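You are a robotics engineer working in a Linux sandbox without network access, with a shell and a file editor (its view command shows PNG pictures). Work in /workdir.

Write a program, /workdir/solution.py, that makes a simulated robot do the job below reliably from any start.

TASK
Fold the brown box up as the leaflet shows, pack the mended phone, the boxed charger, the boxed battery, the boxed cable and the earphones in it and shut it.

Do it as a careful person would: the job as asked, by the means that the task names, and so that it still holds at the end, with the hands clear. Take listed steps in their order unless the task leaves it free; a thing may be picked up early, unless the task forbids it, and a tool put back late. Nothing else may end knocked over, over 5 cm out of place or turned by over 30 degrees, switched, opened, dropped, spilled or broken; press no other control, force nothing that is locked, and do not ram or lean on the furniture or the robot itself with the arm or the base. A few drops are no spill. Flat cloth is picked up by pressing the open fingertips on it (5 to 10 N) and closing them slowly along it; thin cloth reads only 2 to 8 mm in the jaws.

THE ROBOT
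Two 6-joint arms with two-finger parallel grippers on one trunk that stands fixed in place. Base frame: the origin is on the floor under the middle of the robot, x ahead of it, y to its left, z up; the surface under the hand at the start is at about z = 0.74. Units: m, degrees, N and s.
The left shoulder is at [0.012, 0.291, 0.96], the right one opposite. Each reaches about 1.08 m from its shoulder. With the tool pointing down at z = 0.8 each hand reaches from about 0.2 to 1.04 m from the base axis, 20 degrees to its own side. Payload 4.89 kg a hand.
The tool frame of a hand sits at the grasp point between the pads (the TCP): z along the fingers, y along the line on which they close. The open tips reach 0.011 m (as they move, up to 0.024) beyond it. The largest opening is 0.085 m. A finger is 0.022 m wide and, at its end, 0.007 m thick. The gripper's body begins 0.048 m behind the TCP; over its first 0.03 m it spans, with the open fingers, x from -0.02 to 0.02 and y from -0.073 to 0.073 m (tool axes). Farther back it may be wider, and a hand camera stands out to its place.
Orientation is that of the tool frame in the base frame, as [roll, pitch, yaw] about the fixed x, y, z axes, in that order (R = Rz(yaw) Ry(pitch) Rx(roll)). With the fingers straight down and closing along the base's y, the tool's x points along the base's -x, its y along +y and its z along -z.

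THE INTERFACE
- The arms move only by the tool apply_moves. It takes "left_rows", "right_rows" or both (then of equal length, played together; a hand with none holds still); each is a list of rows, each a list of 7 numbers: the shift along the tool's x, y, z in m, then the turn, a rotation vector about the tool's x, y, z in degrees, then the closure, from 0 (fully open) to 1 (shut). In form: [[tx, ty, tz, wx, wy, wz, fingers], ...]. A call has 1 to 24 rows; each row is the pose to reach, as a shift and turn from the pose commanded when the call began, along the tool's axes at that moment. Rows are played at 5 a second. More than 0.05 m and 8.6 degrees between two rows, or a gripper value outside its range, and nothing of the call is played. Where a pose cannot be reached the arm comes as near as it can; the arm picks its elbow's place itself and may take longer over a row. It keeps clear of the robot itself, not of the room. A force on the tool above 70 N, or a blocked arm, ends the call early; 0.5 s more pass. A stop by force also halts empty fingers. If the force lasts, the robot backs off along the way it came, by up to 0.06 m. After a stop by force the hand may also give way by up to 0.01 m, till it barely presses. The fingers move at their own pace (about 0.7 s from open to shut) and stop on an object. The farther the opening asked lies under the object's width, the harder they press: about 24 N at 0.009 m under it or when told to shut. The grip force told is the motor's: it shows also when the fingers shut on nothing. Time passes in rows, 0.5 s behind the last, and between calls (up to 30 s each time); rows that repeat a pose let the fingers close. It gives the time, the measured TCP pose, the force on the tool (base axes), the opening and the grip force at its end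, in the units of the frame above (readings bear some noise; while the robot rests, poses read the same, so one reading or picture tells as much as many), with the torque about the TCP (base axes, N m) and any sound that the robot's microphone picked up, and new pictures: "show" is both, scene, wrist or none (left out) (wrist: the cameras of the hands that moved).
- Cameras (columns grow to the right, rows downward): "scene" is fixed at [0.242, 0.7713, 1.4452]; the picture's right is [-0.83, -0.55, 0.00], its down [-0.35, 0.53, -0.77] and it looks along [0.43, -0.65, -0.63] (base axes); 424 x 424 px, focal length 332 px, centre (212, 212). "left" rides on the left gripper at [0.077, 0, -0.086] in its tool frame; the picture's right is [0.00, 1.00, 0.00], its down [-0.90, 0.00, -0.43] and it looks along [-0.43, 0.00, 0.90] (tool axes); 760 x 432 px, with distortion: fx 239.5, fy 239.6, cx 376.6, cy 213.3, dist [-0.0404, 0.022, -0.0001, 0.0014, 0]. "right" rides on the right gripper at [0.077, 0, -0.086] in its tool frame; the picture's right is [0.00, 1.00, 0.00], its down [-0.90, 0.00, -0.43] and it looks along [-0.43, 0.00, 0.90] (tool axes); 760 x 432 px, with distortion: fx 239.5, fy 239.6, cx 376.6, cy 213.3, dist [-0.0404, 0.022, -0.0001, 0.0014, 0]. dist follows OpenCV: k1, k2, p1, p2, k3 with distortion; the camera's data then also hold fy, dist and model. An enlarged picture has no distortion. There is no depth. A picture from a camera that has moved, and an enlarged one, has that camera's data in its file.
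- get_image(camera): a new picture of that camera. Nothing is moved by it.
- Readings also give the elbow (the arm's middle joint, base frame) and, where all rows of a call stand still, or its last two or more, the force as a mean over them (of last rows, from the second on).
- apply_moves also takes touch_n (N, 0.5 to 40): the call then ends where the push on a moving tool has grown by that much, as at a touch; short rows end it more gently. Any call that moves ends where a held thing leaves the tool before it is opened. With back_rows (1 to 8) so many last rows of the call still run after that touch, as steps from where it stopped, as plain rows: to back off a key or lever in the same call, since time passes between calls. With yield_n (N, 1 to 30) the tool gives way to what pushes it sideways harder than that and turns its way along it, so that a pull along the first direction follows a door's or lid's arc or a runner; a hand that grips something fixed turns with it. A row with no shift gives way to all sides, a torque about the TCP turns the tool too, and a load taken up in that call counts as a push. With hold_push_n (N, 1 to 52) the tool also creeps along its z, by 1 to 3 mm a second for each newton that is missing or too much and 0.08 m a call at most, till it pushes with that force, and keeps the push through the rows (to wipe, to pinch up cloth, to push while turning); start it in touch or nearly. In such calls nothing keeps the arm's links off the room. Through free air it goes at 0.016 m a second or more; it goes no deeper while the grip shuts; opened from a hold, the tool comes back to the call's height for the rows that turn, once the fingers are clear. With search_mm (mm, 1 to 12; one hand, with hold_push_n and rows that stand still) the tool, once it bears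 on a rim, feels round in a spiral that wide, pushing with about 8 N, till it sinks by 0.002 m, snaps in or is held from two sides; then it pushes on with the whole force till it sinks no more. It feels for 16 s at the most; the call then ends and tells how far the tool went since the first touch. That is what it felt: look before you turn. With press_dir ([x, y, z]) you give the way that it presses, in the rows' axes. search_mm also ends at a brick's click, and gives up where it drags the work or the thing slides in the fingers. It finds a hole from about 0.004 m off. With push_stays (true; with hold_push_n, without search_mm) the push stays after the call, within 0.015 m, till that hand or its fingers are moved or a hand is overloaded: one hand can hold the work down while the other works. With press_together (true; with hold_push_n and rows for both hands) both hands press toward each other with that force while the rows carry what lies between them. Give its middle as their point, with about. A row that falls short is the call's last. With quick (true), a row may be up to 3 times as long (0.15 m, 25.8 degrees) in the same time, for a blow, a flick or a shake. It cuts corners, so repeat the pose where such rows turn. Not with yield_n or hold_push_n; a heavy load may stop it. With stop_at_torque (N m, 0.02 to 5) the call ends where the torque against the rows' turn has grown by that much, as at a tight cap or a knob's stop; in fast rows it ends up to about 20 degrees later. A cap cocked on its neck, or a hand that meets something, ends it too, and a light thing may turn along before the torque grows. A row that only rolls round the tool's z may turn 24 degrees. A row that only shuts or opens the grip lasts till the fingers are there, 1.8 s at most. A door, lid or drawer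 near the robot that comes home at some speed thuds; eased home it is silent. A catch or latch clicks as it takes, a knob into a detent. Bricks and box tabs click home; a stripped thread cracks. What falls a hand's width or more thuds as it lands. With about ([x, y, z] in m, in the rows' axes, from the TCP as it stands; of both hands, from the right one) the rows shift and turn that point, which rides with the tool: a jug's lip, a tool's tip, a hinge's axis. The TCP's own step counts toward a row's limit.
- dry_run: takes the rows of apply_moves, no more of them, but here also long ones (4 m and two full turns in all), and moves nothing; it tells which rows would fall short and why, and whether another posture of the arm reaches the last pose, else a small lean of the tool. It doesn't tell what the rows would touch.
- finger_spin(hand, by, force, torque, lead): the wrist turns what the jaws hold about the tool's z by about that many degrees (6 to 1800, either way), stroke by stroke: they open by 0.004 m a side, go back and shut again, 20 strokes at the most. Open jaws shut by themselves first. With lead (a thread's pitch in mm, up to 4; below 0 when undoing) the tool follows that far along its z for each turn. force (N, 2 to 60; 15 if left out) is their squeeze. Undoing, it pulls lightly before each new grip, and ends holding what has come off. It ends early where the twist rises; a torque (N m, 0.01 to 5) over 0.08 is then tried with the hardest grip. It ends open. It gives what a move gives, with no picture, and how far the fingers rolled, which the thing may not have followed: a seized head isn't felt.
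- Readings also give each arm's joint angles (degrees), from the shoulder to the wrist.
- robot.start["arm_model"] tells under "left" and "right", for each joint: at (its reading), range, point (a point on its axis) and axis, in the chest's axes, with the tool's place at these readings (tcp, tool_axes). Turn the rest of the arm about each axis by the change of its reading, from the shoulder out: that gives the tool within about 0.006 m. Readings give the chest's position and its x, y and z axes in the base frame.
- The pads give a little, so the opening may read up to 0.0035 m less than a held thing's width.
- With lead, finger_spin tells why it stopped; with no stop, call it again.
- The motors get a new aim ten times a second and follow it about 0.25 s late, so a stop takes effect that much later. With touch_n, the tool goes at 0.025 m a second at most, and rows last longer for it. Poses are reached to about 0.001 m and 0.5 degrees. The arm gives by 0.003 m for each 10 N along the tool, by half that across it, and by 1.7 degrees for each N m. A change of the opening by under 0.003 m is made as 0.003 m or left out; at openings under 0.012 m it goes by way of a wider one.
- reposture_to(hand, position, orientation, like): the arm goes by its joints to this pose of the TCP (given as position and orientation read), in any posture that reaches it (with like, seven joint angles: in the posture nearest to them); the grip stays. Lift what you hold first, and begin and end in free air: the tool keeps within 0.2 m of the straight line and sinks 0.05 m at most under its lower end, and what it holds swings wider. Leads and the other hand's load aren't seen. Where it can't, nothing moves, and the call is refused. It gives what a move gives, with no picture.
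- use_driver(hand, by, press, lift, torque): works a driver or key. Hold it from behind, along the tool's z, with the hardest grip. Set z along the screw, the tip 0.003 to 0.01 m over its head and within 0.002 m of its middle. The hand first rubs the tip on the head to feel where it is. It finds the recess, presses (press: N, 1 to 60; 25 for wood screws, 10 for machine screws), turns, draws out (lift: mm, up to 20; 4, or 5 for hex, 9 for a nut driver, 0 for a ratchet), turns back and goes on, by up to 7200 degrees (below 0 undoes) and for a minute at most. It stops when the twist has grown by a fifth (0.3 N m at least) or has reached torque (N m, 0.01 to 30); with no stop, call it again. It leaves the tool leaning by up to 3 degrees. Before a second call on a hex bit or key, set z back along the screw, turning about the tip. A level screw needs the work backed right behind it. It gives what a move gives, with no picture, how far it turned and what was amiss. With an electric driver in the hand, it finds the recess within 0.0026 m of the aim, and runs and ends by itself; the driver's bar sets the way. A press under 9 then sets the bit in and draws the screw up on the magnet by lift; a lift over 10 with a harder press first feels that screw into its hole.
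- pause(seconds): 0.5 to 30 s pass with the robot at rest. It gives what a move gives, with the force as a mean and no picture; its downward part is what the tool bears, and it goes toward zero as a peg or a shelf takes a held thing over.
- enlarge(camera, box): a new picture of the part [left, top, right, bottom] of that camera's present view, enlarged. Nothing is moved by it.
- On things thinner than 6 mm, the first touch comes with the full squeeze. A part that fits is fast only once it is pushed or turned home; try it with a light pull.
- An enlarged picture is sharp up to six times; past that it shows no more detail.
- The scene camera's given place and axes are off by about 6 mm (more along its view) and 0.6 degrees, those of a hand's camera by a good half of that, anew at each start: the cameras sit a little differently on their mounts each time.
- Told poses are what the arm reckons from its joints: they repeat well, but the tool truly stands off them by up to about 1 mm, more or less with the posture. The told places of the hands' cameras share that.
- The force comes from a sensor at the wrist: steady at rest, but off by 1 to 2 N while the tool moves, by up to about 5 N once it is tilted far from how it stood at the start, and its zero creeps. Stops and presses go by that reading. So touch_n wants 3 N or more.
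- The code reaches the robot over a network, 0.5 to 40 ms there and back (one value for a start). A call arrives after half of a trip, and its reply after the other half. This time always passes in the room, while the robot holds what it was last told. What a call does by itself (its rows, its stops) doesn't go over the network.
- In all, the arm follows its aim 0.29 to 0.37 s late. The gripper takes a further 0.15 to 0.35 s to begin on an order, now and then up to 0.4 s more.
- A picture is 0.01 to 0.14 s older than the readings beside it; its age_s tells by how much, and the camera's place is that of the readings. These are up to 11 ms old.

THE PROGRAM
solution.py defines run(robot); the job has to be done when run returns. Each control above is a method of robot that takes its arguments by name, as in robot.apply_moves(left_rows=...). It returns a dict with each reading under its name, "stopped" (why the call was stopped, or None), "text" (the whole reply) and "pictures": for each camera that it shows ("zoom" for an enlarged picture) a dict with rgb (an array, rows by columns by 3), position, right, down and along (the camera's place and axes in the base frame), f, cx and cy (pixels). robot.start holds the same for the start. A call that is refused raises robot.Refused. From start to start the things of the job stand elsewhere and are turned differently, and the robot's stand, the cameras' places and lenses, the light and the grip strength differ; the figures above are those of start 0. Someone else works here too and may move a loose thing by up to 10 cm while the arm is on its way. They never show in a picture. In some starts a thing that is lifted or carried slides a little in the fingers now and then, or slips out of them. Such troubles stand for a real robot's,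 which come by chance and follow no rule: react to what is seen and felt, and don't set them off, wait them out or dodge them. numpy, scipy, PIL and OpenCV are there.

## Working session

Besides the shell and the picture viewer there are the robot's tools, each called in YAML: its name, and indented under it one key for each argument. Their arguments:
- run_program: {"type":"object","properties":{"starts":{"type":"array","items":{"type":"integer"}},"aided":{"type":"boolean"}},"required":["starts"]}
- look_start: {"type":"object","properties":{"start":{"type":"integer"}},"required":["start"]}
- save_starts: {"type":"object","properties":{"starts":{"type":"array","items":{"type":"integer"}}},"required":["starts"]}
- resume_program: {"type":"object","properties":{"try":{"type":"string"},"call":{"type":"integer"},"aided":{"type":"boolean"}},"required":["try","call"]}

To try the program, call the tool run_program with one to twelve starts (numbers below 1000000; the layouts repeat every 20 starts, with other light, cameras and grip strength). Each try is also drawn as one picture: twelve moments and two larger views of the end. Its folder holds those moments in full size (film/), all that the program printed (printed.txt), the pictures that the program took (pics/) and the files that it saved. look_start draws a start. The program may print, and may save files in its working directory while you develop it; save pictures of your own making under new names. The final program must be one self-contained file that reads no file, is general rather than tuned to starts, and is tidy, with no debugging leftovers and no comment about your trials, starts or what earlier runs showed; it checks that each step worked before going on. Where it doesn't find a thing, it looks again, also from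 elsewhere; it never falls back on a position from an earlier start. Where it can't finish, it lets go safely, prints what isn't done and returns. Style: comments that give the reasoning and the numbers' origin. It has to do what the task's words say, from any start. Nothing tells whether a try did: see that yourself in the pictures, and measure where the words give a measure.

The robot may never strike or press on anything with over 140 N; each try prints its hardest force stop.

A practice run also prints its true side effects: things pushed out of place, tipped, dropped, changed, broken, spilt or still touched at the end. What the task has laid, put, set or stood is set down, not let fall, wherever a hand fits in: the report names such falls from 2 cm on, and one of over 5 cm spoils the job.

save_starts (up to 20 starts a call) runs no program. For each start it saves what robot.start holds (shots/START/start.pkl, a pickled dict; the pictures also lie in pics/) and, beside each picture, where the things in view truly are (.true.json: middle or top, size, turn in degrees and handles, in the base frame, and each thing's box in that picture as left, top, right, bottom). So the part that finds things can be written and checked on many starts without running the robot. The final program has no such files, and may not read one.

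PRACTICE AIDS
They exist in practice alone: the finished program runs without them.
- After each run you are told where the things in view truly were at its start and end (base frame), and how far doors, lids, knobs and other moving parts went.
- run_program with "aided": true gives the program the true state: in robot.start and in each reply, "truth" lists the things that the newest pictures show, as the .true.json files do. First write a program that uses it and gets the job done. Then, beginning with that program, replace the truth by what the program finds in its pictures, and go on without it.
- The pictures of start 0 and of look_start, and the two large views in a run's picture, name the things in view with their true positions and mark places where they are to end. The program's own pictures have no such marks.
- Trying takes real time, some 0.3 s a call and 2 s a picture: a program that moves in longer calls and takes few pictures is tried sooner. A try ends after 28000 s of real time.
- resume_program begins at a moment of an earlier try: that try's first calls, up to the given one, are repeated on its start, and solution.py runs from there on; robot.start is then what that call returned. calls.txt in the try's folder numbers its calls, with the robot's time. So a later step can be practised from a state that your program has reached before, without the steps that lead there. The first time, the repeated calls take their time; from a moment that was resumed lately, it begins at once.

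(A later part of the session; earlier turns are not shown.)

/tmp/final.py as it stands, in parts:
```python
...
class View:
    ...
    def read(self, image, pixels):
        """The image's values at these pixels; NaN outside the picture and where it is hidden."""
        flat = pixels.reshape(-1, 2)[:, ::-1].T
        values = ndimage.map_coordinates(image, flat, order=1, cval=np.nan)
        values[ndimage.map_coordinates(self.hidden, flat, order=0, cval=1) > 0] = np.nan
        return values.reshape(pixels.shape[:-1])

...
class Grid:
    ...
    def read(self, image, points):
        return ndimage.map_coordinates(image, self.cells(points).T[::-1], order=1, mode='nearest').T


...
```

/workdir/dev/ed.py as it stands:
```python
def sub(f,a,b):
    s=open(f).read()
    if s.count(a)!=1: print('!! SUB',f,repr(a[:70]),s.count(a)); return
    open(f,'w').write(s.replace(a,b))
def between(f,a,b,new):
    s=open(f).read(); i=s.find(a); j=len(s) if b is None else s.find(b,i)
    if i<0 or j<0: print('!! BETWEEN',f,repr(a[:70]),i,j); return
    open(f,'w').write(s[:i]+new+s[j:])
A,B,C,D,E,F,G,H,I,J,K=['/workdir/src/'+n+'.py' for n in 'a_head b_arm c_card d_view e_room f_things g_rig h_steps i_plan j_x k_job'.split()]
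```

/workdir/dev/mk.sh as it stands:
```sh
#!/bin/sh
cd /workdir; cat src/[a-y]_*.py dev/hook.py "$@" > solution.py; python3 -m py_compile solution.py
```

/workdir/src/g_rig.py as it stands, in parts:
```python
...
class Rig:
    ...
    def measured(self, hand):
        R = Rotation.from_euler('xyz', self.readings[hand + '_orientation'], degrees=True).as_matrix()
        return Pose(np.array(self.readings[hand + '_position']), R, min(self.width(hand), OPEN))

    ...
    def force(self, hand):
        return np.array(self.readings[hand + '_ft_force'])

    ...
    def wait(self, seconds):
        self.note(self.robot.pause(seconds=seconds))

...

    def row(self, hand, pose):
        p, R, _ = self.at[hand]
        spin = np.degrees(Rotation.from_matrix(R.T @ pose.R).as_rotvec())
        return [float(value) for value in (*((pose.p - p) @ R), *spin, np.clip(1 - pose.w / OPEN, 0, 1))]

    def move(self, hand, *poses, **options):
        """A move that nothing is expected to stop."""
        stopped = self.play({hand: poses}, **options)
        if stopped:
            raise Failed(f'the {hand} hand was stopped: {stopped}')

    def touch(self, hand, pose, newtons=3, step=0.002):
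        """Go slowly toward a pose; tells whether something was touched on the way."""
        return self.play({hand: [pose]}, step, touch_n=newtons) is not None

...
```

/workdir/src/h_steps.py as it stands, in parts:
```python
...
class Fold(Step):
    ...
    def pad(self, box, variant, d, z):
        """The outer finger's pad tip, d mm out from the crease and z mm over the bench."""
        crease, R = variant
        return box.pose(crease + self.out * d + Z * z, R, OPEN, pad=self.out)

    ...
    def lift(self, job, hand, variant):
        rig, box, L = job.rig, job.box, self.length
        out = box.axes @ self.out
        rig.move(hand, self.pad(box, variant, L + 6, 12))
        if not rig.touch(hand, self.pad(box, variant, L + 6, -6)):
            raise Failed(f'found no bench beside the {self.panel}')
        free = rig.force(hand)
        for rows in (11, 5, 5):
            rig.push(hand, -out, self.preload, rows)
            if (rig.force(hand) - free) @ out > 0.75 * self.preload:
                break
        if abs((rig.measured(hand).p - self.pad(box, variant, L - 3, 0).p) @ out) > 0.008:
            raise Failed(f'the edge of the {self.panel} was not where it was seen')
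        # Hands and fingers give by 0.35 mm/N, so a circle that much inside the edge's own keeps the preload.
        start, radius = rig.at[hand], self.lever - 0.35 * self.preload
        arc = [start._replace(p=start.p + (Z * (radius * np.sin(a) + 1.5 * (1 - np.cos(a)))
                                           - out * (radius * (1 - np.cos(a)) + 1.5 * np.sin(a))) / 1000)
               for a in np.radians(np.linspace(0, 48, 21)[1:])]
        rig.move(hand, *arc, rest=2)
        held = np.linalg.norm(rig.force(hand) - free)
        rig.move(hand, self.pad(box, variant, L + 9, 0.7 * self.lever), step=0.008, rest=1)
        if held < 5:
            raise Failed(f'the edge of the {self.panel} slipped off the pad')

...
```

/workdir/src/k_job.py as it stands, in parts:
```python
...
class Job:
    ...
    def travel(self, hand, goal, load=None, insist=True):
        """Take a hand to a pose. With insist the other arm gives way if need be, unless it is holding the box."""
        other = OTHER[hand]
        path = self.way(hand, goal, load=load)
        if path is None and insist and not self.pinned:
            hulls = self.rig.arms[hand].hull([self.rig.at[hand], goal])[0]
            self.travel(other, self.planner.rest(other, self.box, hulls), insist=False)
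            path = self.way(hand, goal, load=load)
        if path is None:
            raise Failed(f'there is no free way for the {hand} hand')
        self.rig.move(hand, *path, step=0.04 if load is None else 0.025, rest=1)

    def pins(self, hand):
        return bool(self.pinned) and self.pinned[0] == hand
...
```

```bash
cd /workdir && python3 - <<'EOF'
exec(open('dev/ed.py').read())
sub(G,'''    def row(self, hand, pose):
''','''    def true_up(self, hand):
        """Rows count from the last command, which is not told. Over a long way the tally of it strays by up to 4 mm."""
        if np.linalg.norm(self.measured(hand).p - self.at[hand].p) > 0.0015:
            self.wait(0.5)
            if np.linalg.norm(self.force(hand)) < 6:
                self.at[hand] = self.measured(hand)._replace(w=self.at[hand].w)

    def row(self, hand, pose):
''')
sub(K,'''        self.rig.move(hand, *path, step=0.04 if load is None else 0.025, rest=1)
''','''        self.rig.move(hand, *path, step=0.04 if load is None else 0.025, rest=1)
        self.rig.true_up(hand)
''')
sub(H,'''        rig.move(hand, self.pad(box, variant, L + 6, 12))
        if not rig.touch(hand, self.pad(box, variant, L + 6, -6)):
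''','''        beside = self.pad(box, variant, L + 6, 12)
        rig.move(hand, beside)
        if not rig.touch(hand, self.pad(box, variant, L + 6, -6)):
''')
sub(H,'''            if (rig.force(hand) - free) @ out > 0.75 * self.preload:
                break
        if abs((rig.measured(hand).p - self.pad(box, variant, L - 3, 0).p) @ out) > 0.008:
            raise''','''            beyond = (self.pad(box, variant, L - 3, 0).p - rig.measured(hand).p) @ out
            if beyond > 0.008 or (rig.force(hand) - free) @ out > 0.75 * self.preload:
                break
        if abs(beyond) > 0.008:
            # A pad that has missed the edge may have crept under the other hand, so it goes back the way it came.
            rig.move(hand, beside, step=0.01, rest=1)
            raise''')
EOF
awk 'length>120{print FILENAME": "FNR}' src/*.py; dev/mk.sh dev/r3.py; cat dev/r3.py; cp -r src src_bak_1400
```

```text
def main(job):
    todo = [('finding the box', job.survey), ('folding it', job.fold), ('packing it', job.pack), ('shutting it', job.shut)]
    todo=todo[FROM:]; setbacks = 0
    while todo and setbacks < 3:
        try:
            print(todo[0][0],mark(job)); todo[0][1]()
            todo, setbacks = todo[1:], 0
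        except Failed as trouble:
            print(f'{todo[0][0]}: {trouble}')
            setbacks += 1
        job.withdraw()
    print('Not done: ' + ', '.join(name for name, _ in todo) if todo else 'The box is folded, packed and shut.')
FROM=0
def run(robot):
    global FROM
    if 'BLOB' in globals():
        job=restore(robot,BLOB,CALL); FROM=globals().get('STAGE') or (1 if job.stages else 2)
    else: job=Job(robot)
    try: main(job)
    finally: save()
```

run_program:
  starts: [56,44,40,60,61,62,63,65,69,71,74,78]
  aided: true

```text
start 56: the program ran to its end; ended at 1109 s after 452 calls; force stops 0; side effects: none; picture: runs/096_start56/film.png
truly, at the start (base frame, m): brown box middle [0.69, 0.054, 0.741], turned -96.0 degrees; mended phone middle [0.748, -0.405, 0.754], turned 4.0 degrees; brown box inside top [0.692, 0.054, 0.743], turned -96.0 degrees; boxed charger middle [0.722, -0.315, 0.758], turned -3.0 degrees; boxed battery middle [0.827, -0.314, 0.754], turned 6.0 degrees; boxed cable middle [0.721, -0.225, 0.755], turned 3.0 degrees; earphones middle [0.826, -0.224, 0.755], turned -5.0 degrees; brown box left front ear middle [0.599, 0.198, 0.741], turned to -0.0 degrees (shut 90.0, open 0.0); brown box front wall middle [0.587, 0.065, 0.741], turned to -0.0 degrees (shut 90.0, open 0.0); brown box wall top middle [0.561, 0.068, 0.741], turned to -0.0 degrees (shut 90.0, open 0.0); brown box inner wall middle [0.536, 0.07, 0.741], turned to 0.0 degrees (shut 90.0, open 0.0); brown box left side middle [0.705, 0.187, 0.741], turned to 0.0 degrees (shut 90.0, open 0.0); small black mat middle [0.777, -0.31, 0.743], turned 1.0 degrees; brown box left back ear middle [0.808, 0.176, 0.741], turned to 0.0 degrees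 (shut 90.0, open 0.0); brown box right front ear middle [0.57, -0.068, 0.741], turned to -0.0 degrees (shut 90.0, open 0.0); brown box back wall middle [0.794, 0.043, 0.741], turned to -0.0 degrees (shut 90.0, open 0.0)
truly, at the end (base frame, m): brown box middle [0.683, 0.032, 0.741], turned -77.0 degrees; brown box left side middle [0.658, 0.141, 0.764], turned to 89.6 degrees (shut 90.0, open 0.0); brown box left lid wing middle [0.661, 0.137, 0.768], turned to 87.6 degrees (shut 90.0, open 0.0); brown box wall top middle [0.606, 0.014, 0.786], turned to 93.3 degrees (shut 90.0, open 0.0); brown box front wall middle [0.603, 0.013, 0.764], turned to 89.4 degrees (shut 90.0, open 0.0); brown box right side middle [0.708, -0.077, 0.764], turned to 90.1 degrees (shut 90.0, open 0.0); brown box right lid wing middle [0.709, -0.073, 0.768], turned to 87.7 degrees (shut 90.0, open 0.0); brown box inner wall middle [0.61, 0.015, 0.764], turned to 85.8 degrees (shut 90.0, open 0.0); white lead middle [0.583, 0.665, 0.749]
truly, parts that move: brown box left front ear turns from 90 (shut) to 0 (open) degrees: -0 at the start, -73.6 to 146.4 on the way, 89.6 at the end; brown box front wall turns from 90 (shut) to 0 (open) degrees: -0 at the start, -0 to 90.7 on the way, 89.4 at the end; brown box wall top turns from 90 (shut) to 0 (open) degrees: -0 at the start, -0 to 98.4 on the way, 93.3 at the end; brown box inner wall turns from 90 (shut) to 0 (open) degrees: 0 at the start, 0 to 117.9 on the way, 85.8 at the end; brown box left side turns from 90 (shut) to 0 (open) degrees: 0 at the start, 0 to 159.3 on the way, 89.6 at the end; brown box left back ear turns from 90 (shut) to 0 (open) degrees: 0 at the start, -73.5 to 140.2 on the way, 90 at the end; brown box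 right front ear turns from 90 (shut) to 0 (open) degrees: -0 at the start, -73.9 to 146.4 on the way, 89.6 at the end; brown box back wall turns from 90 (shut) to 0 (open) degrees: -0 at the start, -0.3 to 90.6 on the way, 90.5 at the end
The box is folded, packed and shut.

start 44: the program ran to its end; ended at 1059 s after 444 calls; force stops 0; side effects: none; picture: runs/096_start44/film.png
truly, at the start (base frame, m): brown box middle [0.583, -0.06, 0.741], turned -109.0 degrees; mended phone middle [0.545, -0.514, 0.754], turned 12.0 degrees; brown box inside top [0.584, -0.06, 0.743], turned -109.0 degrees; boxed charger middle [0.507, -0.429, 0.758], turned 5.0 degrees; boxed battery middle [0.61, -0.413, 0.754], turned 14.0 degrees; boxed cable middle [0.493, -0.34, 0.755], turned 11.0 degrees; earphones middle [0.596, -0.324, 0.755], turned 3.0 degrees; brown box left side middle [0.627, 0.067, 0.741], turned to 0.0 degrees (shut 90.0, open 0.0); brown box left back ear middle [0.725, 0.032, 0.741], turned to 0.0 degrees (shut 90.0, open 0.0); brown box back wall middle [0.681, -0.095, 0.741], turned to -0.0 degrees (shut 90.0, open 0.0); brown box left front ear middle [0.527, 0.102, 0.741], turned to -0.0 degrees (shut 90.0, open 0.0); brown box front wall middle [0.484, -0.025, 0.741], turned to -0.0 degrees (shut 90.0, open 0.0); brown box left lid wing middle [0.819, -0.011, 0.741], turned to 0.0 degrees (shut 90.0, open 0.0); brown box lid middle [0.774, -0.128, 0.741], turned to 0.0 degrees (shut 90.0, open 0.0); brown box wall top middle [0.46, -0.017, 0.741], turned to -0.0 degrees (shut 90.0, open 0.0); brown box inner wall middle [0.436, -0.008, 0.741], turned to 0.0 degrees (shut 90.0, open 0.0)
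truly, at the end (base frame, m): brown box middle [0.568, -0.063, 0.741], turned -111.0 degrees; brown box inside top [0.57, -0.063, 0.743], turned -111.0 degrees; small black mat middle [0.56, -0.416, 0.743], turned 9.0 degrees; brown box left side middle [0.608, 0.042, 0.764], turned to 89.3 degrees (shut 90.0, open 0.0); brown box left lid wing middle [0.608, 0.037, 0.767], turned to 87.5 degrees (shut 90.0, open 0.0); brown box wall top middle [0.495, -0.034, 0.787], turned to 89.7 degrees (shut 90.0, open 0.0); brown box front wall middle [0.492, -0.033, 0.764], turned to 89.3 degrees (shut 90.0, open 0.0); brown box inner wall middle [0.498, -0.036, 0.765], turned to 89.4 degrees (shut 90.0, open 0.0); mini computer middle [0.642, 0.547, 0.774], turned -90.0 degrees; brown box lid flap middle [0.505, -0.038, 0.765], turned to 100.5 degrees (shut 90.0, open 0.0); brown box right side middle [0.528, -0.167, 0.764], turned to 89.7 degrees (shut 90.0, open 0.0); brown box right lid wing middle [0.531, -0.164, 0.767], turned to 87.6 degrees (shut 90.0, open 0.0)
truly, parts that move: brown box left side turns from 90 (shut) to 0 (open) degrees: 0 at the start, 0 to 159.8 on the way, 89.3 at the end; brown box left back ear turns from 90 (shut) to 0 (open) degrees: 0 at the start, -74.9 to 141.2 on the way, 90 at the end; brown box back wall turns from 90 (shut) to 0 (open) degrees: -0 at the start, -0.1 to 90.6 on the way, 90.5 at the end; brown box left front ear turns from 90 (shut) to 0 (open) degrees: -0 at the start, -75 to 142.8 on the way, 89.6 at the end; brown box front wall turns from 90 (shut) to 0 (open) degrees: -0 at the start, -0 to 90.7 on the way, 89.3 at the end; brown box left lid wing turns from 90 (shut) to 0 (open) degrees: 0 at the start, 0 to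 102.8 on the way, 87.5 at the end; brown box lid turns from 90 (shut) to 0 (open) degrees: 0 at the start, 0 to 90.9 on the way, 90.9 at the end; brown box wall top turns from 90 (shut) to 0 (open) degrees: -0 at the start, -0 to 98.5 on the way, 89.7 at the end
The box is folded, packed and shut.

start 40: the program ran to its end; ended at 1116 s after 439 calls; force stops 0; side effects: none; picture: runs/096_start40/film.png
truly, at the start (base frame, m): brown box middle [0.643, 0.075, 0.741], turned -108.0 degrees; mended phone middle [0.765, -0.308, 0.754], turned 103.0 degrees; brown box inside top [0.645, 0.075, 0.743], turned -108.0 degrees; boxed charger middle [0.681, -0.349, 0.758], turned 96.0 degrees; boxed battery middle [0.662, -0.245, 0.754], turned 105.0 degrees; boxed cable middle [0.593, -0.365, 0.755], turned 102.0 degrees; earphones middle [0.574, -0.262, 0.755], turned 94.0 degrees; brown box front wall middle [0.544, 0.108, 0.741], turned to -0.0 degrees (shut 90.0, open 0.0); brown box right front ear middle [0.5, -0.019, 0.741], turned to -0.0 degrees (shut 90.0, open 0.0); brown box wall top middle [0.52, 0.116, 0.741], turned to -0.0 degrees (shut 90.0, open 0.0); brown box right side middle [0.601, -0.052, 0.741], turned to 0.0 degrees (shut 90.0, open 0.0); brown box inner wall middle [0.495, 0.124, 0.741], turned to -0.0 degrees (shut 90.0, open 0.0); brown box back wall middle [0.742, 0.043, 0.741], turned to -0.0 degrees (shut 90.0, open 0.0); brown box right back ear middle [0.7, -0.084, 0.741], turned to 0.0 degrees (shut 90.0, open 0.0); small black mat middle [0.666, -0.295, 0.743], turned 100.0 degrees; brown box left front ear middle [0.584, 0.236, 0.741], turned to -0.0 degrees (shut 90.0, open 0.0)
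truly, at the end (base frame, m): brown box middle [0.546, 0.082, 0.741], turned -108.0 degrees; white plug middle [0.577, 0.619, 0.751], turned -90.0 degrees; small black mat middle [0.666, -0.295, 0.743], turned 100.0 degrees; mini computer middle [0.692, 0.647, 0.774], turned -90.0 degrees; brown box left side middle [0.58, 0.189, 0.764], turned to 90.2 degrees (shut 90.0, open 0.0); brown box left lid wing middle [0.581, 0.184, 0.767], turned to 87.7 degrees (shut 90.0, open 0.0); brown box right side middle [0.512, -0.024, 0.764], turned to 90.0 degrees (shut 90.0, open 0.0); brown box right lid wing middle [0.516, -0.021, 0.767], turned to 87.6 degrees (shut 90.0, open 0.0); service box middle [0.692, 0.76, 0.774], turned -90.0 degrees
truly, parts that move: brown box front wall turns from 90 (shut) to 0 (open) degrees: -0 at the start, -0 to 90.7 on the way, 89.4 at the end; brown box right front ear turns from 90 (shut) to 0 (open) degrees: -0 at the start, -75 to 143.5 on the way, 89.6 at the end; brown box wall top turns from 90 (shut) to 0 (open) degrees: -0 at the start, -0 to 98.6 on the way, 93.5 at the end; brown box right side turns from 90 (shut) to 0 (open) degrees: 0 at the start, 0 to 159.8 on the way, 90 at the end; brown box inner wall turns from 90 (shut) to 0 (open) degrees: -0 at the start, -0 to 111.4 on the way, 85.6 at the end; brown box back wall turns from 90 (shut) to 0 (open) degrees: -0 at the start, -0.2 to 90.6 on the way, 90.5 at the end; brown box right back ear turns from 90 (shut) to 0 (open) degrees: 0 at the start, -75 to 143.5 on the way, 89.5 at the end; brown box left front ear turns from 90 (shut) to 0 (open) degrees: -0 at the start, -74 to 141.7 on the way, 89.6 at the end
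The box is folded, packed and shut.

start 60: the program ran to its end; ended at 1075 s after 436 calls; force stops 0; side effects: none; picture: runs/096_start60/film.png
truly, at the start (base frame, m): brown box middle [0.643, 0.075, 0.741], turned -108.0 degrees; mended phone middle [0.765, -0.308, 0.754], turned 103.0 degrees; brown box inside top [0.645, 0.075, 0.743], turned -108.0 degrees; boxed charger middle [0.681, -0.349, 0.758], turned 96.0 degrees; boxed battery middle [0.662, -0.245, 0.754], turned 105.0 degrees; boxed cable middle [0.593, -0.365, 0.755], turned 102.0 degrees; earphones middle [0.574, -0.262, 0.755], turned 94.0 degrees; brown box front wall middle [0.544, 0.108, 0.741], turned to -0.0 degrees (shut 90.0, open 0.0); brown box wall top middle [0.52, 0.116, 0.741], turned to -0.0 degrees (shut 90.0, open 0.0); brown box inner wall middle [0.495, 0.124, 0.741], turned to -0.0 degrees (shut 90.0, open 0.0); brown box right front ear middle [0.5, -0.019, 0.741], turned to -0.0 degrees (shut 90.0, open 0.0); brown box left front ear middle [0.584, 0.236, 0.741], turned to -0.0 degrees (shut 90.0, open 0.0); brown box right side middle [0.601, -0.052, 0.741], turned to 0.0 degrees (shut 90.0, open 0.0); brown box left side middle [0.685, 0.203, 0.741], turned to 0.0 degrees (shut 90.0, open 0.0); brown box back wall middle [0.742, 0.043, 0.741], turned to -0.0 degrees (shut 90.0, open 0.0); brown box right back ear middle [0.7, -0.084, 0.741], turned to 0.0 degrees (shut 90.0, open 0.0)
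truly, at the end (base frame, m): brown box middle [0.551, 0.082, 0.741], turned -107.0 degrees; white plug middle [0.577, 0.619, 0.751], turned -90.0 degrees; white lead middle [0.484, 0.665, 0.749]; small black mat middle [0.666, -0.295, 0.743], turned 100.0 degrees; white plug middle [0.577, 0.711, 0.751], turned -90.0 degrees; mini computer middle [0.692, 0.647, 0.774], turned -90.0 degrees; brown box left side middle [0.583, 0.188, 0.764], turned to 90.1 degrees (shut 90.0, open 0.0); brown box left lid wing middle [0.584, 0.184, 0.767], turned to 87.7 degrees (shut 90.0, open 0.0); brown box right side middle [0.518, -0.025, 0.764], turned to 89.6 degrees (shut 90.0, open 0.0); brown box right lid wing middle [0.522, -0.022, 0.767], turned to 87.6 degrees (shut 90.0, open 0.0); service box middle [0.692, 0.76, 0.774], turned -90.0 degrees
truly, parts that move: brown box front wall turns from 90 (shut) to 0 (open) degrees: -0 at the start, -0 to 90.7 on the way, 89.4 at the end; brown box wall top turns from 90 (shut) to 0 (open) degrees: -0 at the start, -0 to 98.5 on the way, 93.7 at the end; brown box inner wall turns from 90 (shut) to 0 (open) degrees: -0 at the start, -0 to 111 on the way, 85.4 at the end; brown box right front ear turns from 90 (shut) to 0 (open) degrees: -0 at the start, -73.8 to 144.3 on the way, 89.6 at the end; brown box left front ear turns from 90 (shut) to 0 (open) degrees: -0 at the start, -74 to 150.1 on the way, 89.6 at the end; brown box right side turns from 90 (shut) to 0 (open) degrees: 0 at the start, 0 to 159.4 on the way, 89.6 at the end; brown box left side turns from 90 (shut) to 0 (open) degrees: 0 at the start, 0 to 159.4 on the way, 90.1 at the end; brown box back wall turns from 90 (shut) to 0 (open) degrees: -0 at the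 start, -0.1 to 90.6 on the way, 90.5 at the end
The box is folded, packed and shut.

start 61: the program crashed; ended at 33 s after 20 calls; force stops 0; side effects: none; picture: runs/096_start61/film.png
truly, at the start (base frame, m): brown box middle [0.647, 0.351, 0.741], turned 31.0 degrees; brown box inside top [0.647, 0.352, 0.743], turned 31.0 degrees; boxed charger middle [0.966, 0.119, 0.758], turned -165.0 degrees; boxed battery middle [0.867, 0.085, 0.754], turned -156.0 degrees; boxed cable middle [0.995, 0.034, 0.755], turned -159.0 degrees; earphones middle [0.896, 0.0, 0.755], turned -167.0 degrees; brown box back wall middle [0.595, 0.441, 0.741], turned to -0.0 degrees (shut 90.0, open 0.0); brown box lid middle [0.544, 0.526, 0.741], turned to 0.0 degrees (shut 90.0, open 0.0); brown box left back ear middle [0.48, 0.372, 0.741], turned to 0.0 degrees (shut 90.0, open 0.0); brown box left lid wing middle [0.436, 0.466, 0.741], turned to 0.0 degrees (shut 90.0, open 0.0); brown box lid flap middle [0.496, 0.608, 0.741], turned to 0.0 degrees (shut 90.0, open 0.0); brown box right lid wing middle [0.65, 0.592, 0.741], turned to 0.0 degrees (shut 90.0, open 0.0); brown box right back ear middle [0.71, 0.508, 0.741], turned to 0.0 degrees (shut 90.0, open 0.0); brown box left side middle [0.532, 0.283, 0.741], turned to 0.0 degrees (shut 90.0, open 0.0); brown box right side middle [0.763, 0.419, 0.741], turned to 0.0 degrees (shut 90.0, open 0.0); brown box left front ear middle [0.586, 0.191, 0.741], turned to -0.0 degrees (shut 90.0, open 0.0)
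truly, at the end (base frame, m): brown box middle [0.647, 0.351, 0.741], turned 31.0 degrees; mended phone middle [0.913, 0.196, 0.754], turned -158.0 degrees; brown box inside top [0.647, 0.352, 0.743], turned 31.0 degrees; boxed charger middle [0.966, 0.119, 0.758], turned -165.0 degrees; boxed battery middle [0.867, 0.085, 0.754], turned -156.0 degrees; boxed cable middle [0.995, 0.034, 0.755], turned -159.0 degrees; earphones middle [0.896, 0.0, 0.755], turned -167.0 degrees; white plug middle [0.254, 0.775, 0.751], turned -45.0 degrees; brown box lid flap middle [0.496, 0.608, 0.741], turned to 0.0 degrees (shut 90.0, open 0.0); mini computer middle [0.315, 0.876, 0.774], turned -45.0 degrees; white lead middle [0.155, 0.741, 0.749]; brown box left lid wing middle [0.436, 0.466, 0.741], turned to 0.0 degrees (shut 90.0, open 0.0); white plug middle [0.188, 0.84, 0.751], turned -45.0 degrees; brown box lid middle [0.544, 0.526, 0.741], turned to 0.0 degrees (shut 90.0, open 0.0); brown box left front ear middle [0.586, 0.191, 0.741], turned to -0.0 degrees (shut 90.0, open 0.0); service box middle [0.235, 0.956, 0.774], turned -45.0 degrees
truly, parts that move: brown box back wall turns from 90 (shut) to 0 (open) degrees: -0 at the start, -0 to -0 on the way, -0 at the end; brown box lid turns from 90 (shut) to 0 (open) degrees: 0 at the start, 0 to 0 on the way, 0 at the end; brown box left back ear turns from 90 (shut) to 0 (open) degrees: 0 at the start, 0 to 0 on the way, 0 at the end; brown box left lid wing turns from 90 (shut) to 0 (open) degrees: 0 at the start, 0 to 0 on the way, 0 at the end; brown box lid flap turns from 90 (shut) to 0 (open) degrees: 0 at the start, 0 to 0 on the way, 0 at the end; brown box right lid wing turns from 90 (shut) to 0 (open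) degrees: 0 at the start, 0 to 0 on the way, 0 at the end; brown box right back ear turns from 90 (shut) to 0 (open) degrees: 0 at the start, 0 to 0 on the way, 0 at the end; brown box left side turns from 90 (shut) to 0 (open) degrees: 0 at the start, 0 to 0 on the way, 0 at the end
finding the box #0
Traceback (most recent call last):
  File "solution.py", line 2620, in run
    try: main(job)
         ~~~~^^^^^
  File "solution.py", line 2607, in main
    print(todo[0][0],mark(job)); todo[0][1]()
                                 ~~~~~~~~~~^^
  File "solution.py", line 2555, in survey
    _survey(self); R=self.planner.room; report(self,f"survey front {R.front[0][:2].round(2)} {R.front[1]:.3f} wall {R.wall[1]:.3f} tall {R.tall.n}")
    ~~~~~~~^^^^^^
  File "solution.py", line 2046, in survey
    self.planner.room = Room(views, pairs, self.box)
                        ~~~~^^^^^^^^^^^^^^^^^^^^^^^^
  File "solution.py", line 588, in __init__
    self.front = self.find_front(light, box)
                 ~~~~~~~~~~~~~~~^^^^^^^^^^^^
  File "solution.py", line 639, in find_front
    votes = (votes - ndimage.median_filter(votes, 21)) * ((offsets > 0.15) & (behind > 0.04) & (behind < 0.45))
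            ~~~~~~~~~~~~~~~~~~~~~~~~~~~~~~~~~~~~~~~~~~~^~~~~~~~~~~~~~~~~~~~~~~~~~~~~~~~~~~~~~~~~~~~~~~~~~~~~~~~
ValueError: operands could not be broadcast together with shapes (1001,) (1000,)

start 62: the program ran to its end; ended at 1085 s after 433 calls; force stops 0; side effects: none; picture: runs/096_start62/film.png
truly, at the start (base frame, m): brown box middle [0.679, -0.011, 0.741], turned -93.0 degrees; mended phone middle [0.622, -0.313, 0.754], turned -98.0 degrees; brown box inside top [0.681, -0.011, 0.743], turned -93.0 degrees; boxed charger middle [0.715, -0.306, 0.758], turned -105.0 degrees; boxed battery middle [0.695, -0.409, 0.754], turned -96.0 degrees; boxed cable middle [0.803, -0.323, 0.755], turned -99.0 degrees; earphones middle [0.783, -0.426, 0.755], turned -107.0 degrees; brown box front wall middle [0.575, -0.006, 0.741], turned to -0.0 degrees (shut 90.0, open 0.0); brown box left side middle [0.685, 0.123, 0.741], turned to 0.0 degrees (shut 90.0, open 0.0); brown box wall top middle [0.549, -0.005, 0.741], turned to -0.0 degrees (shut 90.0, open 0.0); brown box back wall middle [0.783, -0.016, 0.741], turned to -0.0 degrees (shut 90.0, open 0.0); brown box inner wall middle [0.524, -0.004, 0.741], turned to 0.0 degrees (shut 90.0, open 0.0); brown box left front ear middle [0.579, 0.128, 0.741], turned to -0.0 degrees (shut 90.0, open 0.0); brown box right side middle [0.673, -0.145, 0.741], turned to 0.0 degrees (shut 90.0, open 0.0); brown box left back ear middle [0.789, 0.118, 0.741], turned to 0.0 degrees (shut 90.0, open 0.0); brown box right front ear middle [0.566, -0.14, 0.741], turned to -0.0 degrees (shut 90.0, open 0.0)
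truly, at the end (base frame, m): brown box middle [0.588, -0.048, 0.741], turned -95.0 degrees; brown box right lid wing middle [0.58, -0.155, 0.768], turned to 87.6 degrees (shut 90.0, open 0.0); brown box right side middle [0.578, -0.159, 0.764], turned to 89.6 degrees (shut 90.0, open 0.0); small black mat middle [0.709, -0.361, 0.743], turned -101.0 degrees; brown box wall top middle [0.51, -0.041, 0.786], turned to 93.6 degrees (shut 90.0, open 0.0); brown box lid flap middle [0.52, -0.042, 0.766], turned to 101.4 degrees (shut 90.0, open 0.0); brown box front wall middle [0.506, -0.04, 0.764], turned to 89.4 degrees (shut 90.0, open 0.0); brown box inner wall middle [0.513, -0.041, 0.764], turned to 85.5 degrees (shut 90.0, open 0.0); brown box lid middle [0.592, -0.048, 0.785], turned to 90.4 degrees (shut 90.0, open 0.0); brown box left side middle [0.598, 0.063, 0.764], turned to 90.0 degrees (shut 90.0, open 0.0); brown box left lid wing middle [0.599, 0.059, 0.768], turned to 87.6 degrees (shut 90.0, open 0.0); white plug middle [0.627, 0.619, 0.751], turned -90.0 degrees; white lead middle [0.534, 0.665, 0.749]
truly, parts that move: brown box front wall turns from 90 (shut) to 0 (open) degrees: -0 at the start, -0 to 90.7 on the way, 89.4 at the end; brown box left side turns from 90 (shut) to 0 (open) degrees: 0 at the start, 0 to 159.2 on the way, 90 at the end; brown box wall top turns from 90 (shut) to 0 (open) degrees: -0 at the start, -0 to 98.5 on the way, 93.6 at the end; brown box back wall turns from 90 (shut) to 0 (open) degrees: -0 at the start, -0.1 to 90.6 on the way, 90.5 at the end; brown box inner wall turns from 90 (shut) to 0 (open) degrees: 0 at the start, 0 to 111.3 on the way, 85.5 at the end; brown box left front ear turns from 90 (shut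) to 0 (open) degrees: -0 at the start, -73.2 to 148.9 on the way, 89.6 at the end; brown box right side turns from 90 (shut) to 0 (open) degrees: 0 at the start, 0 to 159.3 on the way, 89.6 at the end; brown box left back ear turns from 90 (shut) to 0 (open) degrees: 0 at the start, -73.2 to 144.3 on the way, 90 at the end
The box is folded, packed and shut.

start 63: the program ran to its end; ended at 1015 s after 418 calls; force stops 0; side effects: none; picture: runs/096_start63/film.png
truly, at the start (base frame, m): brown box middle [0.484, -0.044, 0.741], turned -70.0 degrees; mended phone middle [0.697, -0.332, 0.754], turned 140.0 degrees; brown box inside top [0.485, -0.043, 0.743], turned -70.0 degrees; boxed charger middle [0.653, -0.415, 0.758], turned 133.0 degrees; boxed battery middle [0.577, -0.343, 0.754], turned 142.0 degrees; boxed cable middle [0.592, -0.48, 0.755], turned 139.0 degrees; earphones middle [0.515, -0.408, 0.755], turned 131.0 degrees; brown box back wall middle [0.582, -0.009, 0.741], turned to -0.0 degrees (shut 90.0, open 0.0); brown box left back ear middle [0.536, 0.117, 0.741], turned to 0.0 degrees (shut 90.0, open 0.0); brown box lid middle [0.675, 0.024, 0.741], turned to 0.0 degrees (shut 90.0, open 0.0); brown box left side middle [0.438, 0.082, 0.741], turned to 0.0 degrees (shut 90.0, open 0.0); brown box left lid wing middle [0.636, 0.142, 0.741], turned to 0.0 degrees (shut 90.0, open 0.0); brown box right back ear middle [0.626, -0.135, 0.741], turned to 0.0 degrees (shut 90.0, open 0.0); brown box right front ear middle [0.428, -0.206, 0.741], turned to -0.0 degrees (shut 90.0, open 0.0); brown box right side middle [0.529, -0.17, 0.741], turned to 0.0 degrees (shut 90.0, open 0.0); brown box right lid wing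 middle [0.72, -0.092, 0.741], turned to 0.0 degrees (shut 90.0, open 0.0)
truly, at the end (base frame, m): brown box middle [0.527, -0.048, 0.741], turned -70.0 degrees; brown box inside top [0.529, -0.047, 0.743], turned -70.0 degrees; small black mat middle [0.61, -0.381, 0.743], turned 137.0 degrees; brown box right side middle [0.565, -0.152, 0.764], turned to 89.9 degrees (shut 90.0, open 0.0); brown box right lid wing middle [0.566, -0.148, 0.767], turned to 87.6 degrees (shut 90.0, open 0.0); brown box wall top middle [0.453, -0.075, 0.786], turned to 93.7 degrees (shut 90.0, open 0.0); brown box front wall middle [0.45, -0.076, 0.764], turned to 89.4 degrees (shut 90.0, open 0.0); brown box inner wall middle [0.457, -0.073, 0.764], turned to 85.3 degrees (shut 90.0, open 0.0); brown box lid flap middle [0.463, -0.071, 0.765], turned to 100.6 degrees (shut 90.0, open 0.0); white plug middle [0.527, 0.619, 0.751], turned -90.0 degrees; brown box left side middle [0.489, 0.057, 0.764], turned to 90.1 degrees (shut 90.0, open 0.0); brown box lid middle [0.531, -0.046, 0.785], turned to 90.9 degrees (shut 90.0, open 0.0); brown box left lid wing middle [0.492, 0.054, 0.767], turned to 87.7 degrees (shut 90.0, open 0.0); white lead middle [0.433, 0.665, 0.749]; mini computer middle [0.642, 0.647, 0.774], turned -90.0 degrees
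truly, parts that move: brown box back wall turns from 90 (shut) to 0 (open) degrees: -0 at the start, -0.1 to 90.5 on the way, 90.5 at the end; brown box left back ear turns from 90 (shut) to 0 (open) degrees: 0 at the start, -76.7 to 145.1 on the way, 90 at the end; brown box lid turns from 90 (shut) to 0 (open) degrees: 0 at the start, 0 to 90.9 on the way, 90.9 at the end; brown box left side turns from 90 (shut) to 0 (open) degrees: 0 at the start, 0 to 160.3 on the way, 90.1 at the end; brown box left lid wing turns from 90 (shut) to 0 (open) degrees: 0 at the start, 0 to 102.8 on the way, 87.7 at the end; brown box right back ear turns from 90 (shut) to 0 (open) degrees: 0 at the start, -76.4 to 143.9 on the way, 89.3 at the end; brown box right front ear turns from 90 (shut) to 0 (open) degrees: -0 at the start, -76.5 to 142.7 on the way, 89.6 at the end; brown box right side turns from 90 (shut) to 0 (open) degrees: 0 at the start, 0 to 160.2 on the way, 89.9 at the end
The box is folded, packed and shut.

start 65: the program ran to its end; ended at 988 s after 410 calls; force stops 0; side effects: none; picture: runs/096_start65/film.png
truly, at the start (base frame, m): brown box middle [0.616, -0.017, 0.741], turned -66.0 degrees; mended phone middle [0.558, -0.322, 0.754], turned -109.0 degrees; brown box inside top [0.618, -0.016, 0.743], turned -66.0 degrees; boxed charger middle [0.651, -0.331, 0.758], turned -116.0 degrees; boxed battery middle [0.613, -0.429, 0.754], turned -107.0 degrees; boxed cable middle [0.735, -0.364, 0.755], turned -110.0 degrees; earphones middle [0.696, -0.462, 0.755], turned -118.0 degrees; brown box front wall middle [0.521, -0.059, 0.741], turned to -0.0 degrees (shut 90.0, open 0.0); brown box wall top middle [0.497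, -0.07, 0.741], turned to -0.0 degrees (shut 90.0, open 0.0); brown box inner wall middle [0.474, -0.08, 0.741], turned to -0.0 degrees (shut 90.0, open 0.0); brown box left front ear middle [0.465, 0.062, 0.741], turned to -0.0 degrees (shut 90.0, open 0.0); brown box left side middle [0.562, 0.106, 0.741], turned to 0.0 degrees (shut 90.0, open 0.0); brown box right front ear middle [0.573, -0.183, 0.741], turned to -0.0 degrees (shut 90.0, open 0.0); brown box right side middle [0.671, -0.14, 0.741], turned to 0.0 degrees (shut 90.0, open 0.0); brown box back wall middle [0.712, 0.025, 0.741], turned to -0.0 degrees (shut 90.0, open 0.0); brown box left back ear middle [0.657, 0.147, 0.741], turned to 0.0 degrees (shut 90.0, open 0.0)
truly, at the end (base frame, m): brown box middle [0.618, -0.022, 0.741], turned -65.0 degrees; small black mat middle [0.636, -0.384, 0.743], turned -112.0 degrees; brown box wall top middle [0.547, -0.055, 0.786], turned to 93.2 degrees (shut 90.0, open 0.0); brown box left side middle [0.57, 0.079, 0.764], turned to 89.8 degrees (shut 90.0, open 0.0); brown box left lid wing middle [0.574, 0.076, 0.768], turned to 87.6 degrees (shut 90.0, open 0.0); brown box front wall middle [0.544, -0.057, 0.764], turned to 89.4 degrees (shut 90.0, open 0.0); brown box right side middle [0.666, -0.123, 0.764], turned to 89.8 degrees (shut 90.0, open 0.0); brown box inner wall middle [0.551, -0.054, 0.764], turned to 85.9 degrees (shut 90.0, open 0.0); white plug middle [0.627, 0.619, 0.751], turned -90.0 degrees; white lead middle [0.533, 0.665, 0.749]; brown box lid middle [0.622, -0.02, 0.785], turned to 90.7 degrees (shut 90.0, open 0.0)
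truly, parts that move: brown box front wall turns from 90 (shut) to 0 (open) degrees: -0 at the start, -0 to 90.6 on the way, 89.4 at the end; brown box wall top turns from 90 (shut) to 0 (open) degrees: -0 at the start, -0 to 98.5 on the way, 93.2 at the end; brown box inner wall turns from 90 (shut) to 0 (open) degrees: -0 at the start, -0.1 to 110.9 on the way, 85.9 at the end; brown box left front ear turns from 90 (shut) to 0 (open) degrees: -0 at the start, -74.1 to 142.8 on the way, 89.6 at the end; brown box left side turns from 90 (shut) to 0 (open) degrees: 0 at the start, 0 to 159.5 on the way, 89.8 at the end; brown box right front ear turns from 90 (shut) to 0 (open) degrees: -0 at the start, -74.5 to 144.8 on the way, 89.6 at the end; brown box right side turns from 90 (shut) to 0 (open) degrees: 0 at the start, 0 to 159.6 on the way, 89.8 at the end; brown box back wall turns from 90 (shut) to 0 (open) degrees: -0 at the start, -0.1 to 90.5 on the way, 90.5 at the end
The box is folded, packed and shut.

start 69: the program ran to its end; ended at 1075 s after 442 calls; force stops 0; side effects: none; picture: runs/096_start69/film.png
truly, at the start (base frame, m): brown box middle [0.569, -0.119, 0.741], turned -79.0 degrees; mended phone middle [0.535, -0.551, 0.754], turned -22.0 degrees; brown box inside top [0.571, -0.118, 0.743], turned -79.0 degrees; boxed charger middle [0.549, -0.459, 0.758], turned -29.0 degrees; boxed battery middle [0.645, -0.502, 0.754], turned -20.0 degrees; boxed cable middle [0.587, -0.377, 0.755], turned -23.0 degrees; earphones middle [0.682, -0.42, 0.755], turned -31.0 degrees; brown box left front ear middle [0.438, -0.008, 0.741], turned to -0.0 degrees (shut 90.0, open 0.0); brown box left side middle [0.543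, 0.013, 0.741], turned to 0.0 degrees (shut 90.0, open 0.0); brown box front wall middle [0.467, -0.139, 0.741], turned to -0.0 degrees (shut 90.0, open 0.0); brown box wall top middle [0.441, -0.144, 0.741], turned to -0.0 degrees (shut 90.0, open 0.0); brown box inner wall middle [0.416, -0.149, 0.741], turned to 0.0 degrees (shut 90.0, open 0.0); brown box left back ear middle [0.645, 0.033, 0.741], turned to 0.0 degrees (shut 90.0, open 0.0); brown box back wall middle [0.671, -0.098, 0.741], turned to -0.0 degrees (shut 90.0, open 0.0); small black mat middle [0.601, -0.477, 0.743], turned -25.0 degrees; brown box right front ear middle [0.49, -0.271, 0.741], turned to -0.0 degrees (shut 90.0, open 0.0)
truly, at the end (base frame, m): brown box middle [0.574, -0.125, 0.741], turned -79.0 degrees; brown box inside top [0.576, -0.125, 0.743], turned -79.0 degrees; small black mat middle [0.601, -0.477, 0.743], turned -25.0 degrees; brown box right side middle [0.596, -0.235, 0.764], turned to 89.3 degrees (shut 90.0, open 0.0); brown box right lid wing middle [0.597, -0.23, 0.766], turned to 87.5 degrees (shut 90.0, open 0.0); brown box left side middle [0.552, -0.016, 0.764], turned to 89.6 degrees (shut 90.0, open 0.0); brown box left lid wing middle [0.555, -0.019, 0.766], turned to 87.6 degrees (shut 90.0, open 0.0); mini computer middle [0.642, 0.547, 0.774], turned -90.0 degrees; brown box wall top middle [0.497, -0.14, 0.787], turned to 89.9 degrees (shut 90.0, open 0.0); box folding leaflet middle [0.819, 0.329, 0.873], turned -91.0 degrees; brown box front wall middle [0.494, -0.141, 0.764], turned to 89.3 degrees (shut 90.0, open 0.0); brown box inner wall middle [0.501, -0.14, 0.764], turned to 89.2 degrees (shut 90.0, open 0.0)
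truly, parts that move: brown box left front ear turns from 90 (shut) to 0 (open) degrees: -0 at the start, -74.4 to 143.1 on the way, 89.6 at the end; brown box left side turns from 90 (shut) to 0 (open) degrees: 0 at the start, 0 to 159.6 on the way, 89.6 at the end; brown box front wall turns from 90 (shut) to 0 (open) degrees: -0 at the start, -0 to 90.6 on the way, 89.3 at the end; brown box wall top turns from 90 (shut) to 0 (open) degrees: -0 at the start, -0 to 98.5 on the way, 89.9 at the end; brown box inner wall turns from 90 (shut) to 0 (open) degrees: 0 at the start, 0 to 111 on the way, 89.2 at the end; brown box left back ear turns from 90 (shut) to 0 (open) degrees: 0 at the start, -74.4 to 142.4 on the way, 90 at the end; brown box back wall turns from 90 (shut) to 0 (open) degrees: -0 at the start, -0.1 to 90.5 on the way, 90.5 at the end; brown box right front ear turns from 90 (shut) to 0 (open) degrees: -0 at the start, -73.5 to 146.4 on the way, 89.6 at the end
The box is folded, packed and shut.

start 71: the program ran to its end; ended at 1016 s after 425 calls; force stops 0; side effects: none; picture: runs/096_start71/film.png
truly, at the start (base frame, m): brown box middle [0.656, -0.038, 0.741], turned -106.0 degrees; mended phone middle [0.697, -0.319, 0.754], turned -171.0 degrees; brown box inside top [0.658, -0.039, 0.743], turned -106.0 degrees; boxed charger middle [0.731, -0.406, 0.758], turned -178.0 degrees; boxed battery middle [0.626, -0.416, 0.754], turned -169.0 degrees; boxed cable middle [0.74, -0.496, 0.755], turned -172.0 degrees; earphones middle [0.635, -0.506, 0.755], turned 180.0 degrees; brown box left side middle [0.693, 0.091, 0.741], turned to 0.0 degrees (shut 90.0, open 0.0); brown box front wall middle [0.556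, -0.009, 0.741], turned to -0.0 degrees (shut 90.0, open 0.0); brown box left front ear middle [0.591, 0.12, 0.741], turned to -0.0 degrees (shut 90.0, open 0.0); brown box wall top middle [0.531, -0.002, 0.741], turned to -0.0 degrees (shut 90.0, open 0.0); brown box back wall middle [0.757, -0.067, 0.741], turned to -0.0 degrees (shut 90.0, open 0.0); brown box inner wall middle [0.507, 0.005, 0.741], turned to 0.0 degrees (shut 90.0, open 0.0); brown box left back ear middle [0.793, 0.062, 0.741], turned to 0.0 degrees (shut 90.0, open 0.0); brown box right side middle [0.619, -0.167, 0.741], turned to 0.0 degrees (shut 90.0, open 0.0); brown box right front ear middle [0.517, -0.138, 0.741], turned to -0.0 degrees (shut 90.0, open 0.0)
truly, at the end (base frame, m): brown box middle [0.602, -0.034, 0.741], turned -109.0 degrees; brown box inside top [0.604, -0.035, 0.743], turned -109.0 degrees; small black mat middle [0.677, -0.416, 0.743], turned -174.0 degrees; white plug middle [0.627, 0.569, 0.751], turned -90.0 degrees; brown box right side middle [0.567, -0.14, 0.764], turned to 89.5 degrees (shut 90.0, open 0.0); brown box right lid wing middle [0.57, -0.137, 0.767], turned to 87.6 degrees (shut 90.0, open 0.0); brown box left side middle [0.638, 0.072, 0.764], turned to 89.7 degrees (shut 90.0, open 0.0); brown box left lid wing middle [0.639, 0.067, 0.767], turned to 87.6 degrees (shut 90.0, open 0.0); brown box wall top middle [0.528, -0.009, 0.786], turned to 92.7 degrees (shut 90.0, open 0.0)
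truly, parts that move: brown box left side turns from 90 (shut) to 0 (open) degrees: 0 at the start, 0 to 159.5 on the way, 89.7 at the end; brown box front wall turns from 90 (shut) to 0 (open) degrees: -0 at the start, -0 to 90.7 on the way, 89.4 at the end; brown box left front ear turns from 90 (shut) to 0 (open) degrees: -0 at the start, -74.1 to 142.7 on the way, 89.6 at the end; brown box wall top turns from 90 (shut) to 0 (open) degrees: -0 at the start, -0 to 98.5 on the way, 92.7 at the end; brown box back wall turns from 90 (shut) to 0 (open) degrees: -0 at the start, -0.1 to 90.5 on the way, 90.5 at the end; brown box inner wall turns from 90 (shut) to 0 (open) degrees: 0 at the start, 0 to 110.6 on the way, 86.4 at the end; brown box left back ear turns from 90 (shut) to 0 (open) degrees: 0 at the start, -74 to 143.3 on the way, 90 at the end; brown box right side turns from 90 (shut) to 0 (open) degrees: 0 at the start, 0 to 159.6 on the way, 89.5 at the end
The box is folded, packed and shut.

start 74: the program ran to its end; ended at 1042 s after 433 calls; force stops 0; side effects: none; picture: runs/096_start74/film.png
truly, at the start (base frame, m): brown box middle [0.47, -0.106, 0.741], turned -72.0 degrees; mended phone middle [0.542, -0.35, 0.754], turned -129.0 degrees; brown box inside top [0.472, -0.105, 0.743], turned -72.0 degrees; boxed charger middle [0.625, -0.392, 0.758], turned -136.0 degrees; boxed battery middle [0.555, -0.469, 0.754], turned -127.0 degrees; boxed cable middle [0.692, -0.452, 0.755], turned -130.0 degrees; earphones middle [0.622, -0.53, 0.755], turned -138.0 degrees; brown box left side middle [0.429, 0.022, 0.741], turned to 0.0 degrees (shut 90.0, open 0.0); brown box back wall middle [0.57, -0.074, 0.741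], turned to -0.0 degrees (shut 90.0, open 0.0); brown box left back ear middle [0.528, 0.054, 0.741], turned to 0.0 degrees (shut 90.0, open 0.0); brown box front wall middle [0.371, -0.137, 0.741], turned to -0.0 degrees (shut 90.0, open 0.0); brown box left front ear middle [0.328, -0.011, 0.741], turned to -0.0 degrees (shut 90.0, open 0.0); brown box wall top middle [0.346, -0.145, 0.741], turned to -0.0 degrees (shut 90.0, open 0.0); brown box inner wall middle [0.322, -0.153, 0.741], turned to -0.0 degrees (shut 90.0, open 0.0); brown box right side middle [0.511, -0.233, 0.741], turned to 0.0 degrees (shut 90.0, open 0.0); brown box lid middle [0.664, -0.044, 0.741], turned to 0.0 degrees (shut 90.0, open 0.0)
truly, at the end (base frame, m): brown box middle [0.473, -0.111, 0.741], turned -72.0 degrees; brown box inside top [0.474, -0.111, 0.743], turned -72.0 degrees; small black mat middle [0.592, -0.436, 0.743], turned -132.0 degrees; brown box right lid wing middle [0.508, -0.213, 0.768], turned to 87.7 degrees (shut 90.0, open 0.0); brown box right side middle [0.507, -0.217, 0.764], turned to 90.2 degrees (shut 90.0, open 0.0); white plug middle [0.527, 0.569, 0.751], turned -90.0 degrees; brown box wall top middle [0.398, -0.135, 0.786], turned to 93.6 degrees (shut 90.0, open 0.0); white lead middle [0.433, 0.615, 0.749]; brown box front wall middle [0.395, -0.136, 0.764], turned to 89.4 degrees (shut 90.0, open 0.0); brown box lid flap middle [0.408, -0.132, 0.765], turned to 101.2 degrees (shut 90.0, open 0.0); brown box inner wall middle [0.402, -0.134, 0.764], turned to 85.5 degrees (shut 90.0, open 0.0); brown box lid middle [0.477, -0.11, 0.785], turned to 90.7 degrees (shut 90.0, open 0.0); mini computer middle [0.642, 0.597, 0.774], turned -90.0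 degrees; white plug middle [0.527, 0.661, 0.751], turned -90.0 degrees; brown box back wall middle [0.55, -0.086, 0.764], turned to 90.5 degrees (shut 90.0, open 0.0); brown box left side middle [0.439, -0.005, 0.764], turned to 90.4 degrees (shut 90.0, open 0.0)
truly, parts that move: brown box left side turns from 90 (shut) to 0 (open) degrees: 0 at the start, 0 to 160 on the way, 90.4 at the end; brown box back wall turns from 90 (shut) to 0 (open) degrees: -0 at the start, -0.1 to 90.5 on the way, 90.5 at the end; brown box left back ear turns from 90 (shut) to 0 (open) degrees: 0 at the start, -75.7 to 147.4 on the way, 90 at the end; brown box front wall turns from 90 (shut) to 0 (open) degrees: -0 at the start, -0 to 90.7 on the way, 89.4 at the end; brown box left front ear turns from 90 (shut) to 0 (open) degrees: -0 at the start, -75.8 to 142.4 on the way, 89.6 at the end; brown box wall top turns from 90 (shut) to 0 (open) degrees: -0 at the start, -0 to 98.5 on the way, 93.6 at the end; brown box inner wall turns from 90 (shut) to 0 (open) degrees: -0 at the start, -0 to 111.4 on the way, 85.5 at the end; brown box right side turns from 90 (shut) to 0 (open) degrees: 0 at the start, 0 to 160.3 on the way, 90.2 at the end
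The box is folded, packed and shut.

start 78: the program ran to its end; ended at 1116 s after 461 calls; force stops 0; side effects: none; picture: runs/096_start78/film.png
truly, at the start (base frame, m): brown box middle [0.635, -0.011, 0.741], turned -79.0 degrees; mended phone middle [0.791, -0.365, 0.754], turned 104.0 degrees; brown box inside top [0.636, -0.011, 0.743], turned -79.0 degrees; boxed charger middle [0.707, -0.406, 0.758], turned 97.0 degrees; boxed battery middle [0.687, -0.303, 0.754], turned 106.0 degrees; boxed cable middle [0.618, -0.423, 0.755], turned 103.0 degrees; earphones middle [0.599, -0.32, 0.755], turned 95.0 degrees; brown box left front ear middle [0.504, 0.1, 0.741], turned to -0.0 degrees (shut 90.0, open 0.0); brown box left side middle [0.609, 0.121, 0.741], turned to 0.0 degrees (shut 90.0, open 0.0); brown box front wall middle [0.532, -0.031, 0.741], turned to -0.0 degrees (shut 90.0, open 0.0); brown box wall top middle [0.507, -0.036, 0.741], turned to -0.0 degrees (shut 90.0, open 0.0); brown box inner wall middle [0.482, -0.04, 0.741], turned to -0.0 degrees (shut 90.0, open 0.0); brown box left back ear middle [0.711, 0.14, 0.741], turned to 0.0 degrees (shut 90.0, open 0.0); brown box back wall middle [0.737, 0.009, 0.741], turned to -0.0 degrees (shut 90.0, open 0.0); brown box right front ear middle [0.555, -0.163, 0.741], turned to -0.0 degrees (shut 90.0, open 0.0); brown box right side middle [0.66, -0.143, 0.741], turned to 0.0 degrees (shut 90.0, open 0.0)
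truly, at the end (base frame, m): brown box middle [0.626, 0.025, 0.741], turned -110.0 degrees; small black mat middle [0.692, -0.353, 0.743], turned 101.0 degrees; brown box right side middle [0.587, -0.08, 0.764], turned to 89.5 degrees (shut 90.0, open 0.0); brown box right lid wing middle [0.59, -0.077, 0.767], turned to 87.6 degrees (shut 90.0, open 0.0); brown box left side middle [0.664, 0.13, 0.764], turned to 89.8 degrees (shut 90.0, open 0.0)
truly, parts that move: brown box left front ear turns from 90 (shut) to 0 (open) degrees: -0 at the start, -75.2 to 146.3 on the way, 89.6 at the end; brown box left side turns from 90 (shut) to 0 (open) degrees: 0 at the start, 0 to 159.8 on the way, 89.8 at the end; brown box front wall turns from 90 (shut) to 0 (open) degrees: -0 at the start, -0 to 90.6 on the way, 89.4 at the end; brown box wall top turns from 90 (shut) to 0 (open) degrees: -0 at the start, -0 to 98.5 on the way, 92.7 at the end; brown box inner wall turns from 90 (shut) to 0 (open) degrees: -0 at the start, -0 to 112.9 on the way, 86.4 at the end; brown box left back ear turns from 90 (shut) to 0 (open) degrees: 0 at the start, -75.1 to 144.9 on the way, 90 at the end; brown box back wall turns from 90 (shut) to 0 (open) degrees: -0 at the start, -0.1 to 90.6 on the way, 90.5 at the end; brown box right front ear turns from 90 (shut) to 0 (open) degrees: -0 at the start, -73.5 to 144.3 on the way, 89.6 at the end
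The box is folded, packed and shut.
```

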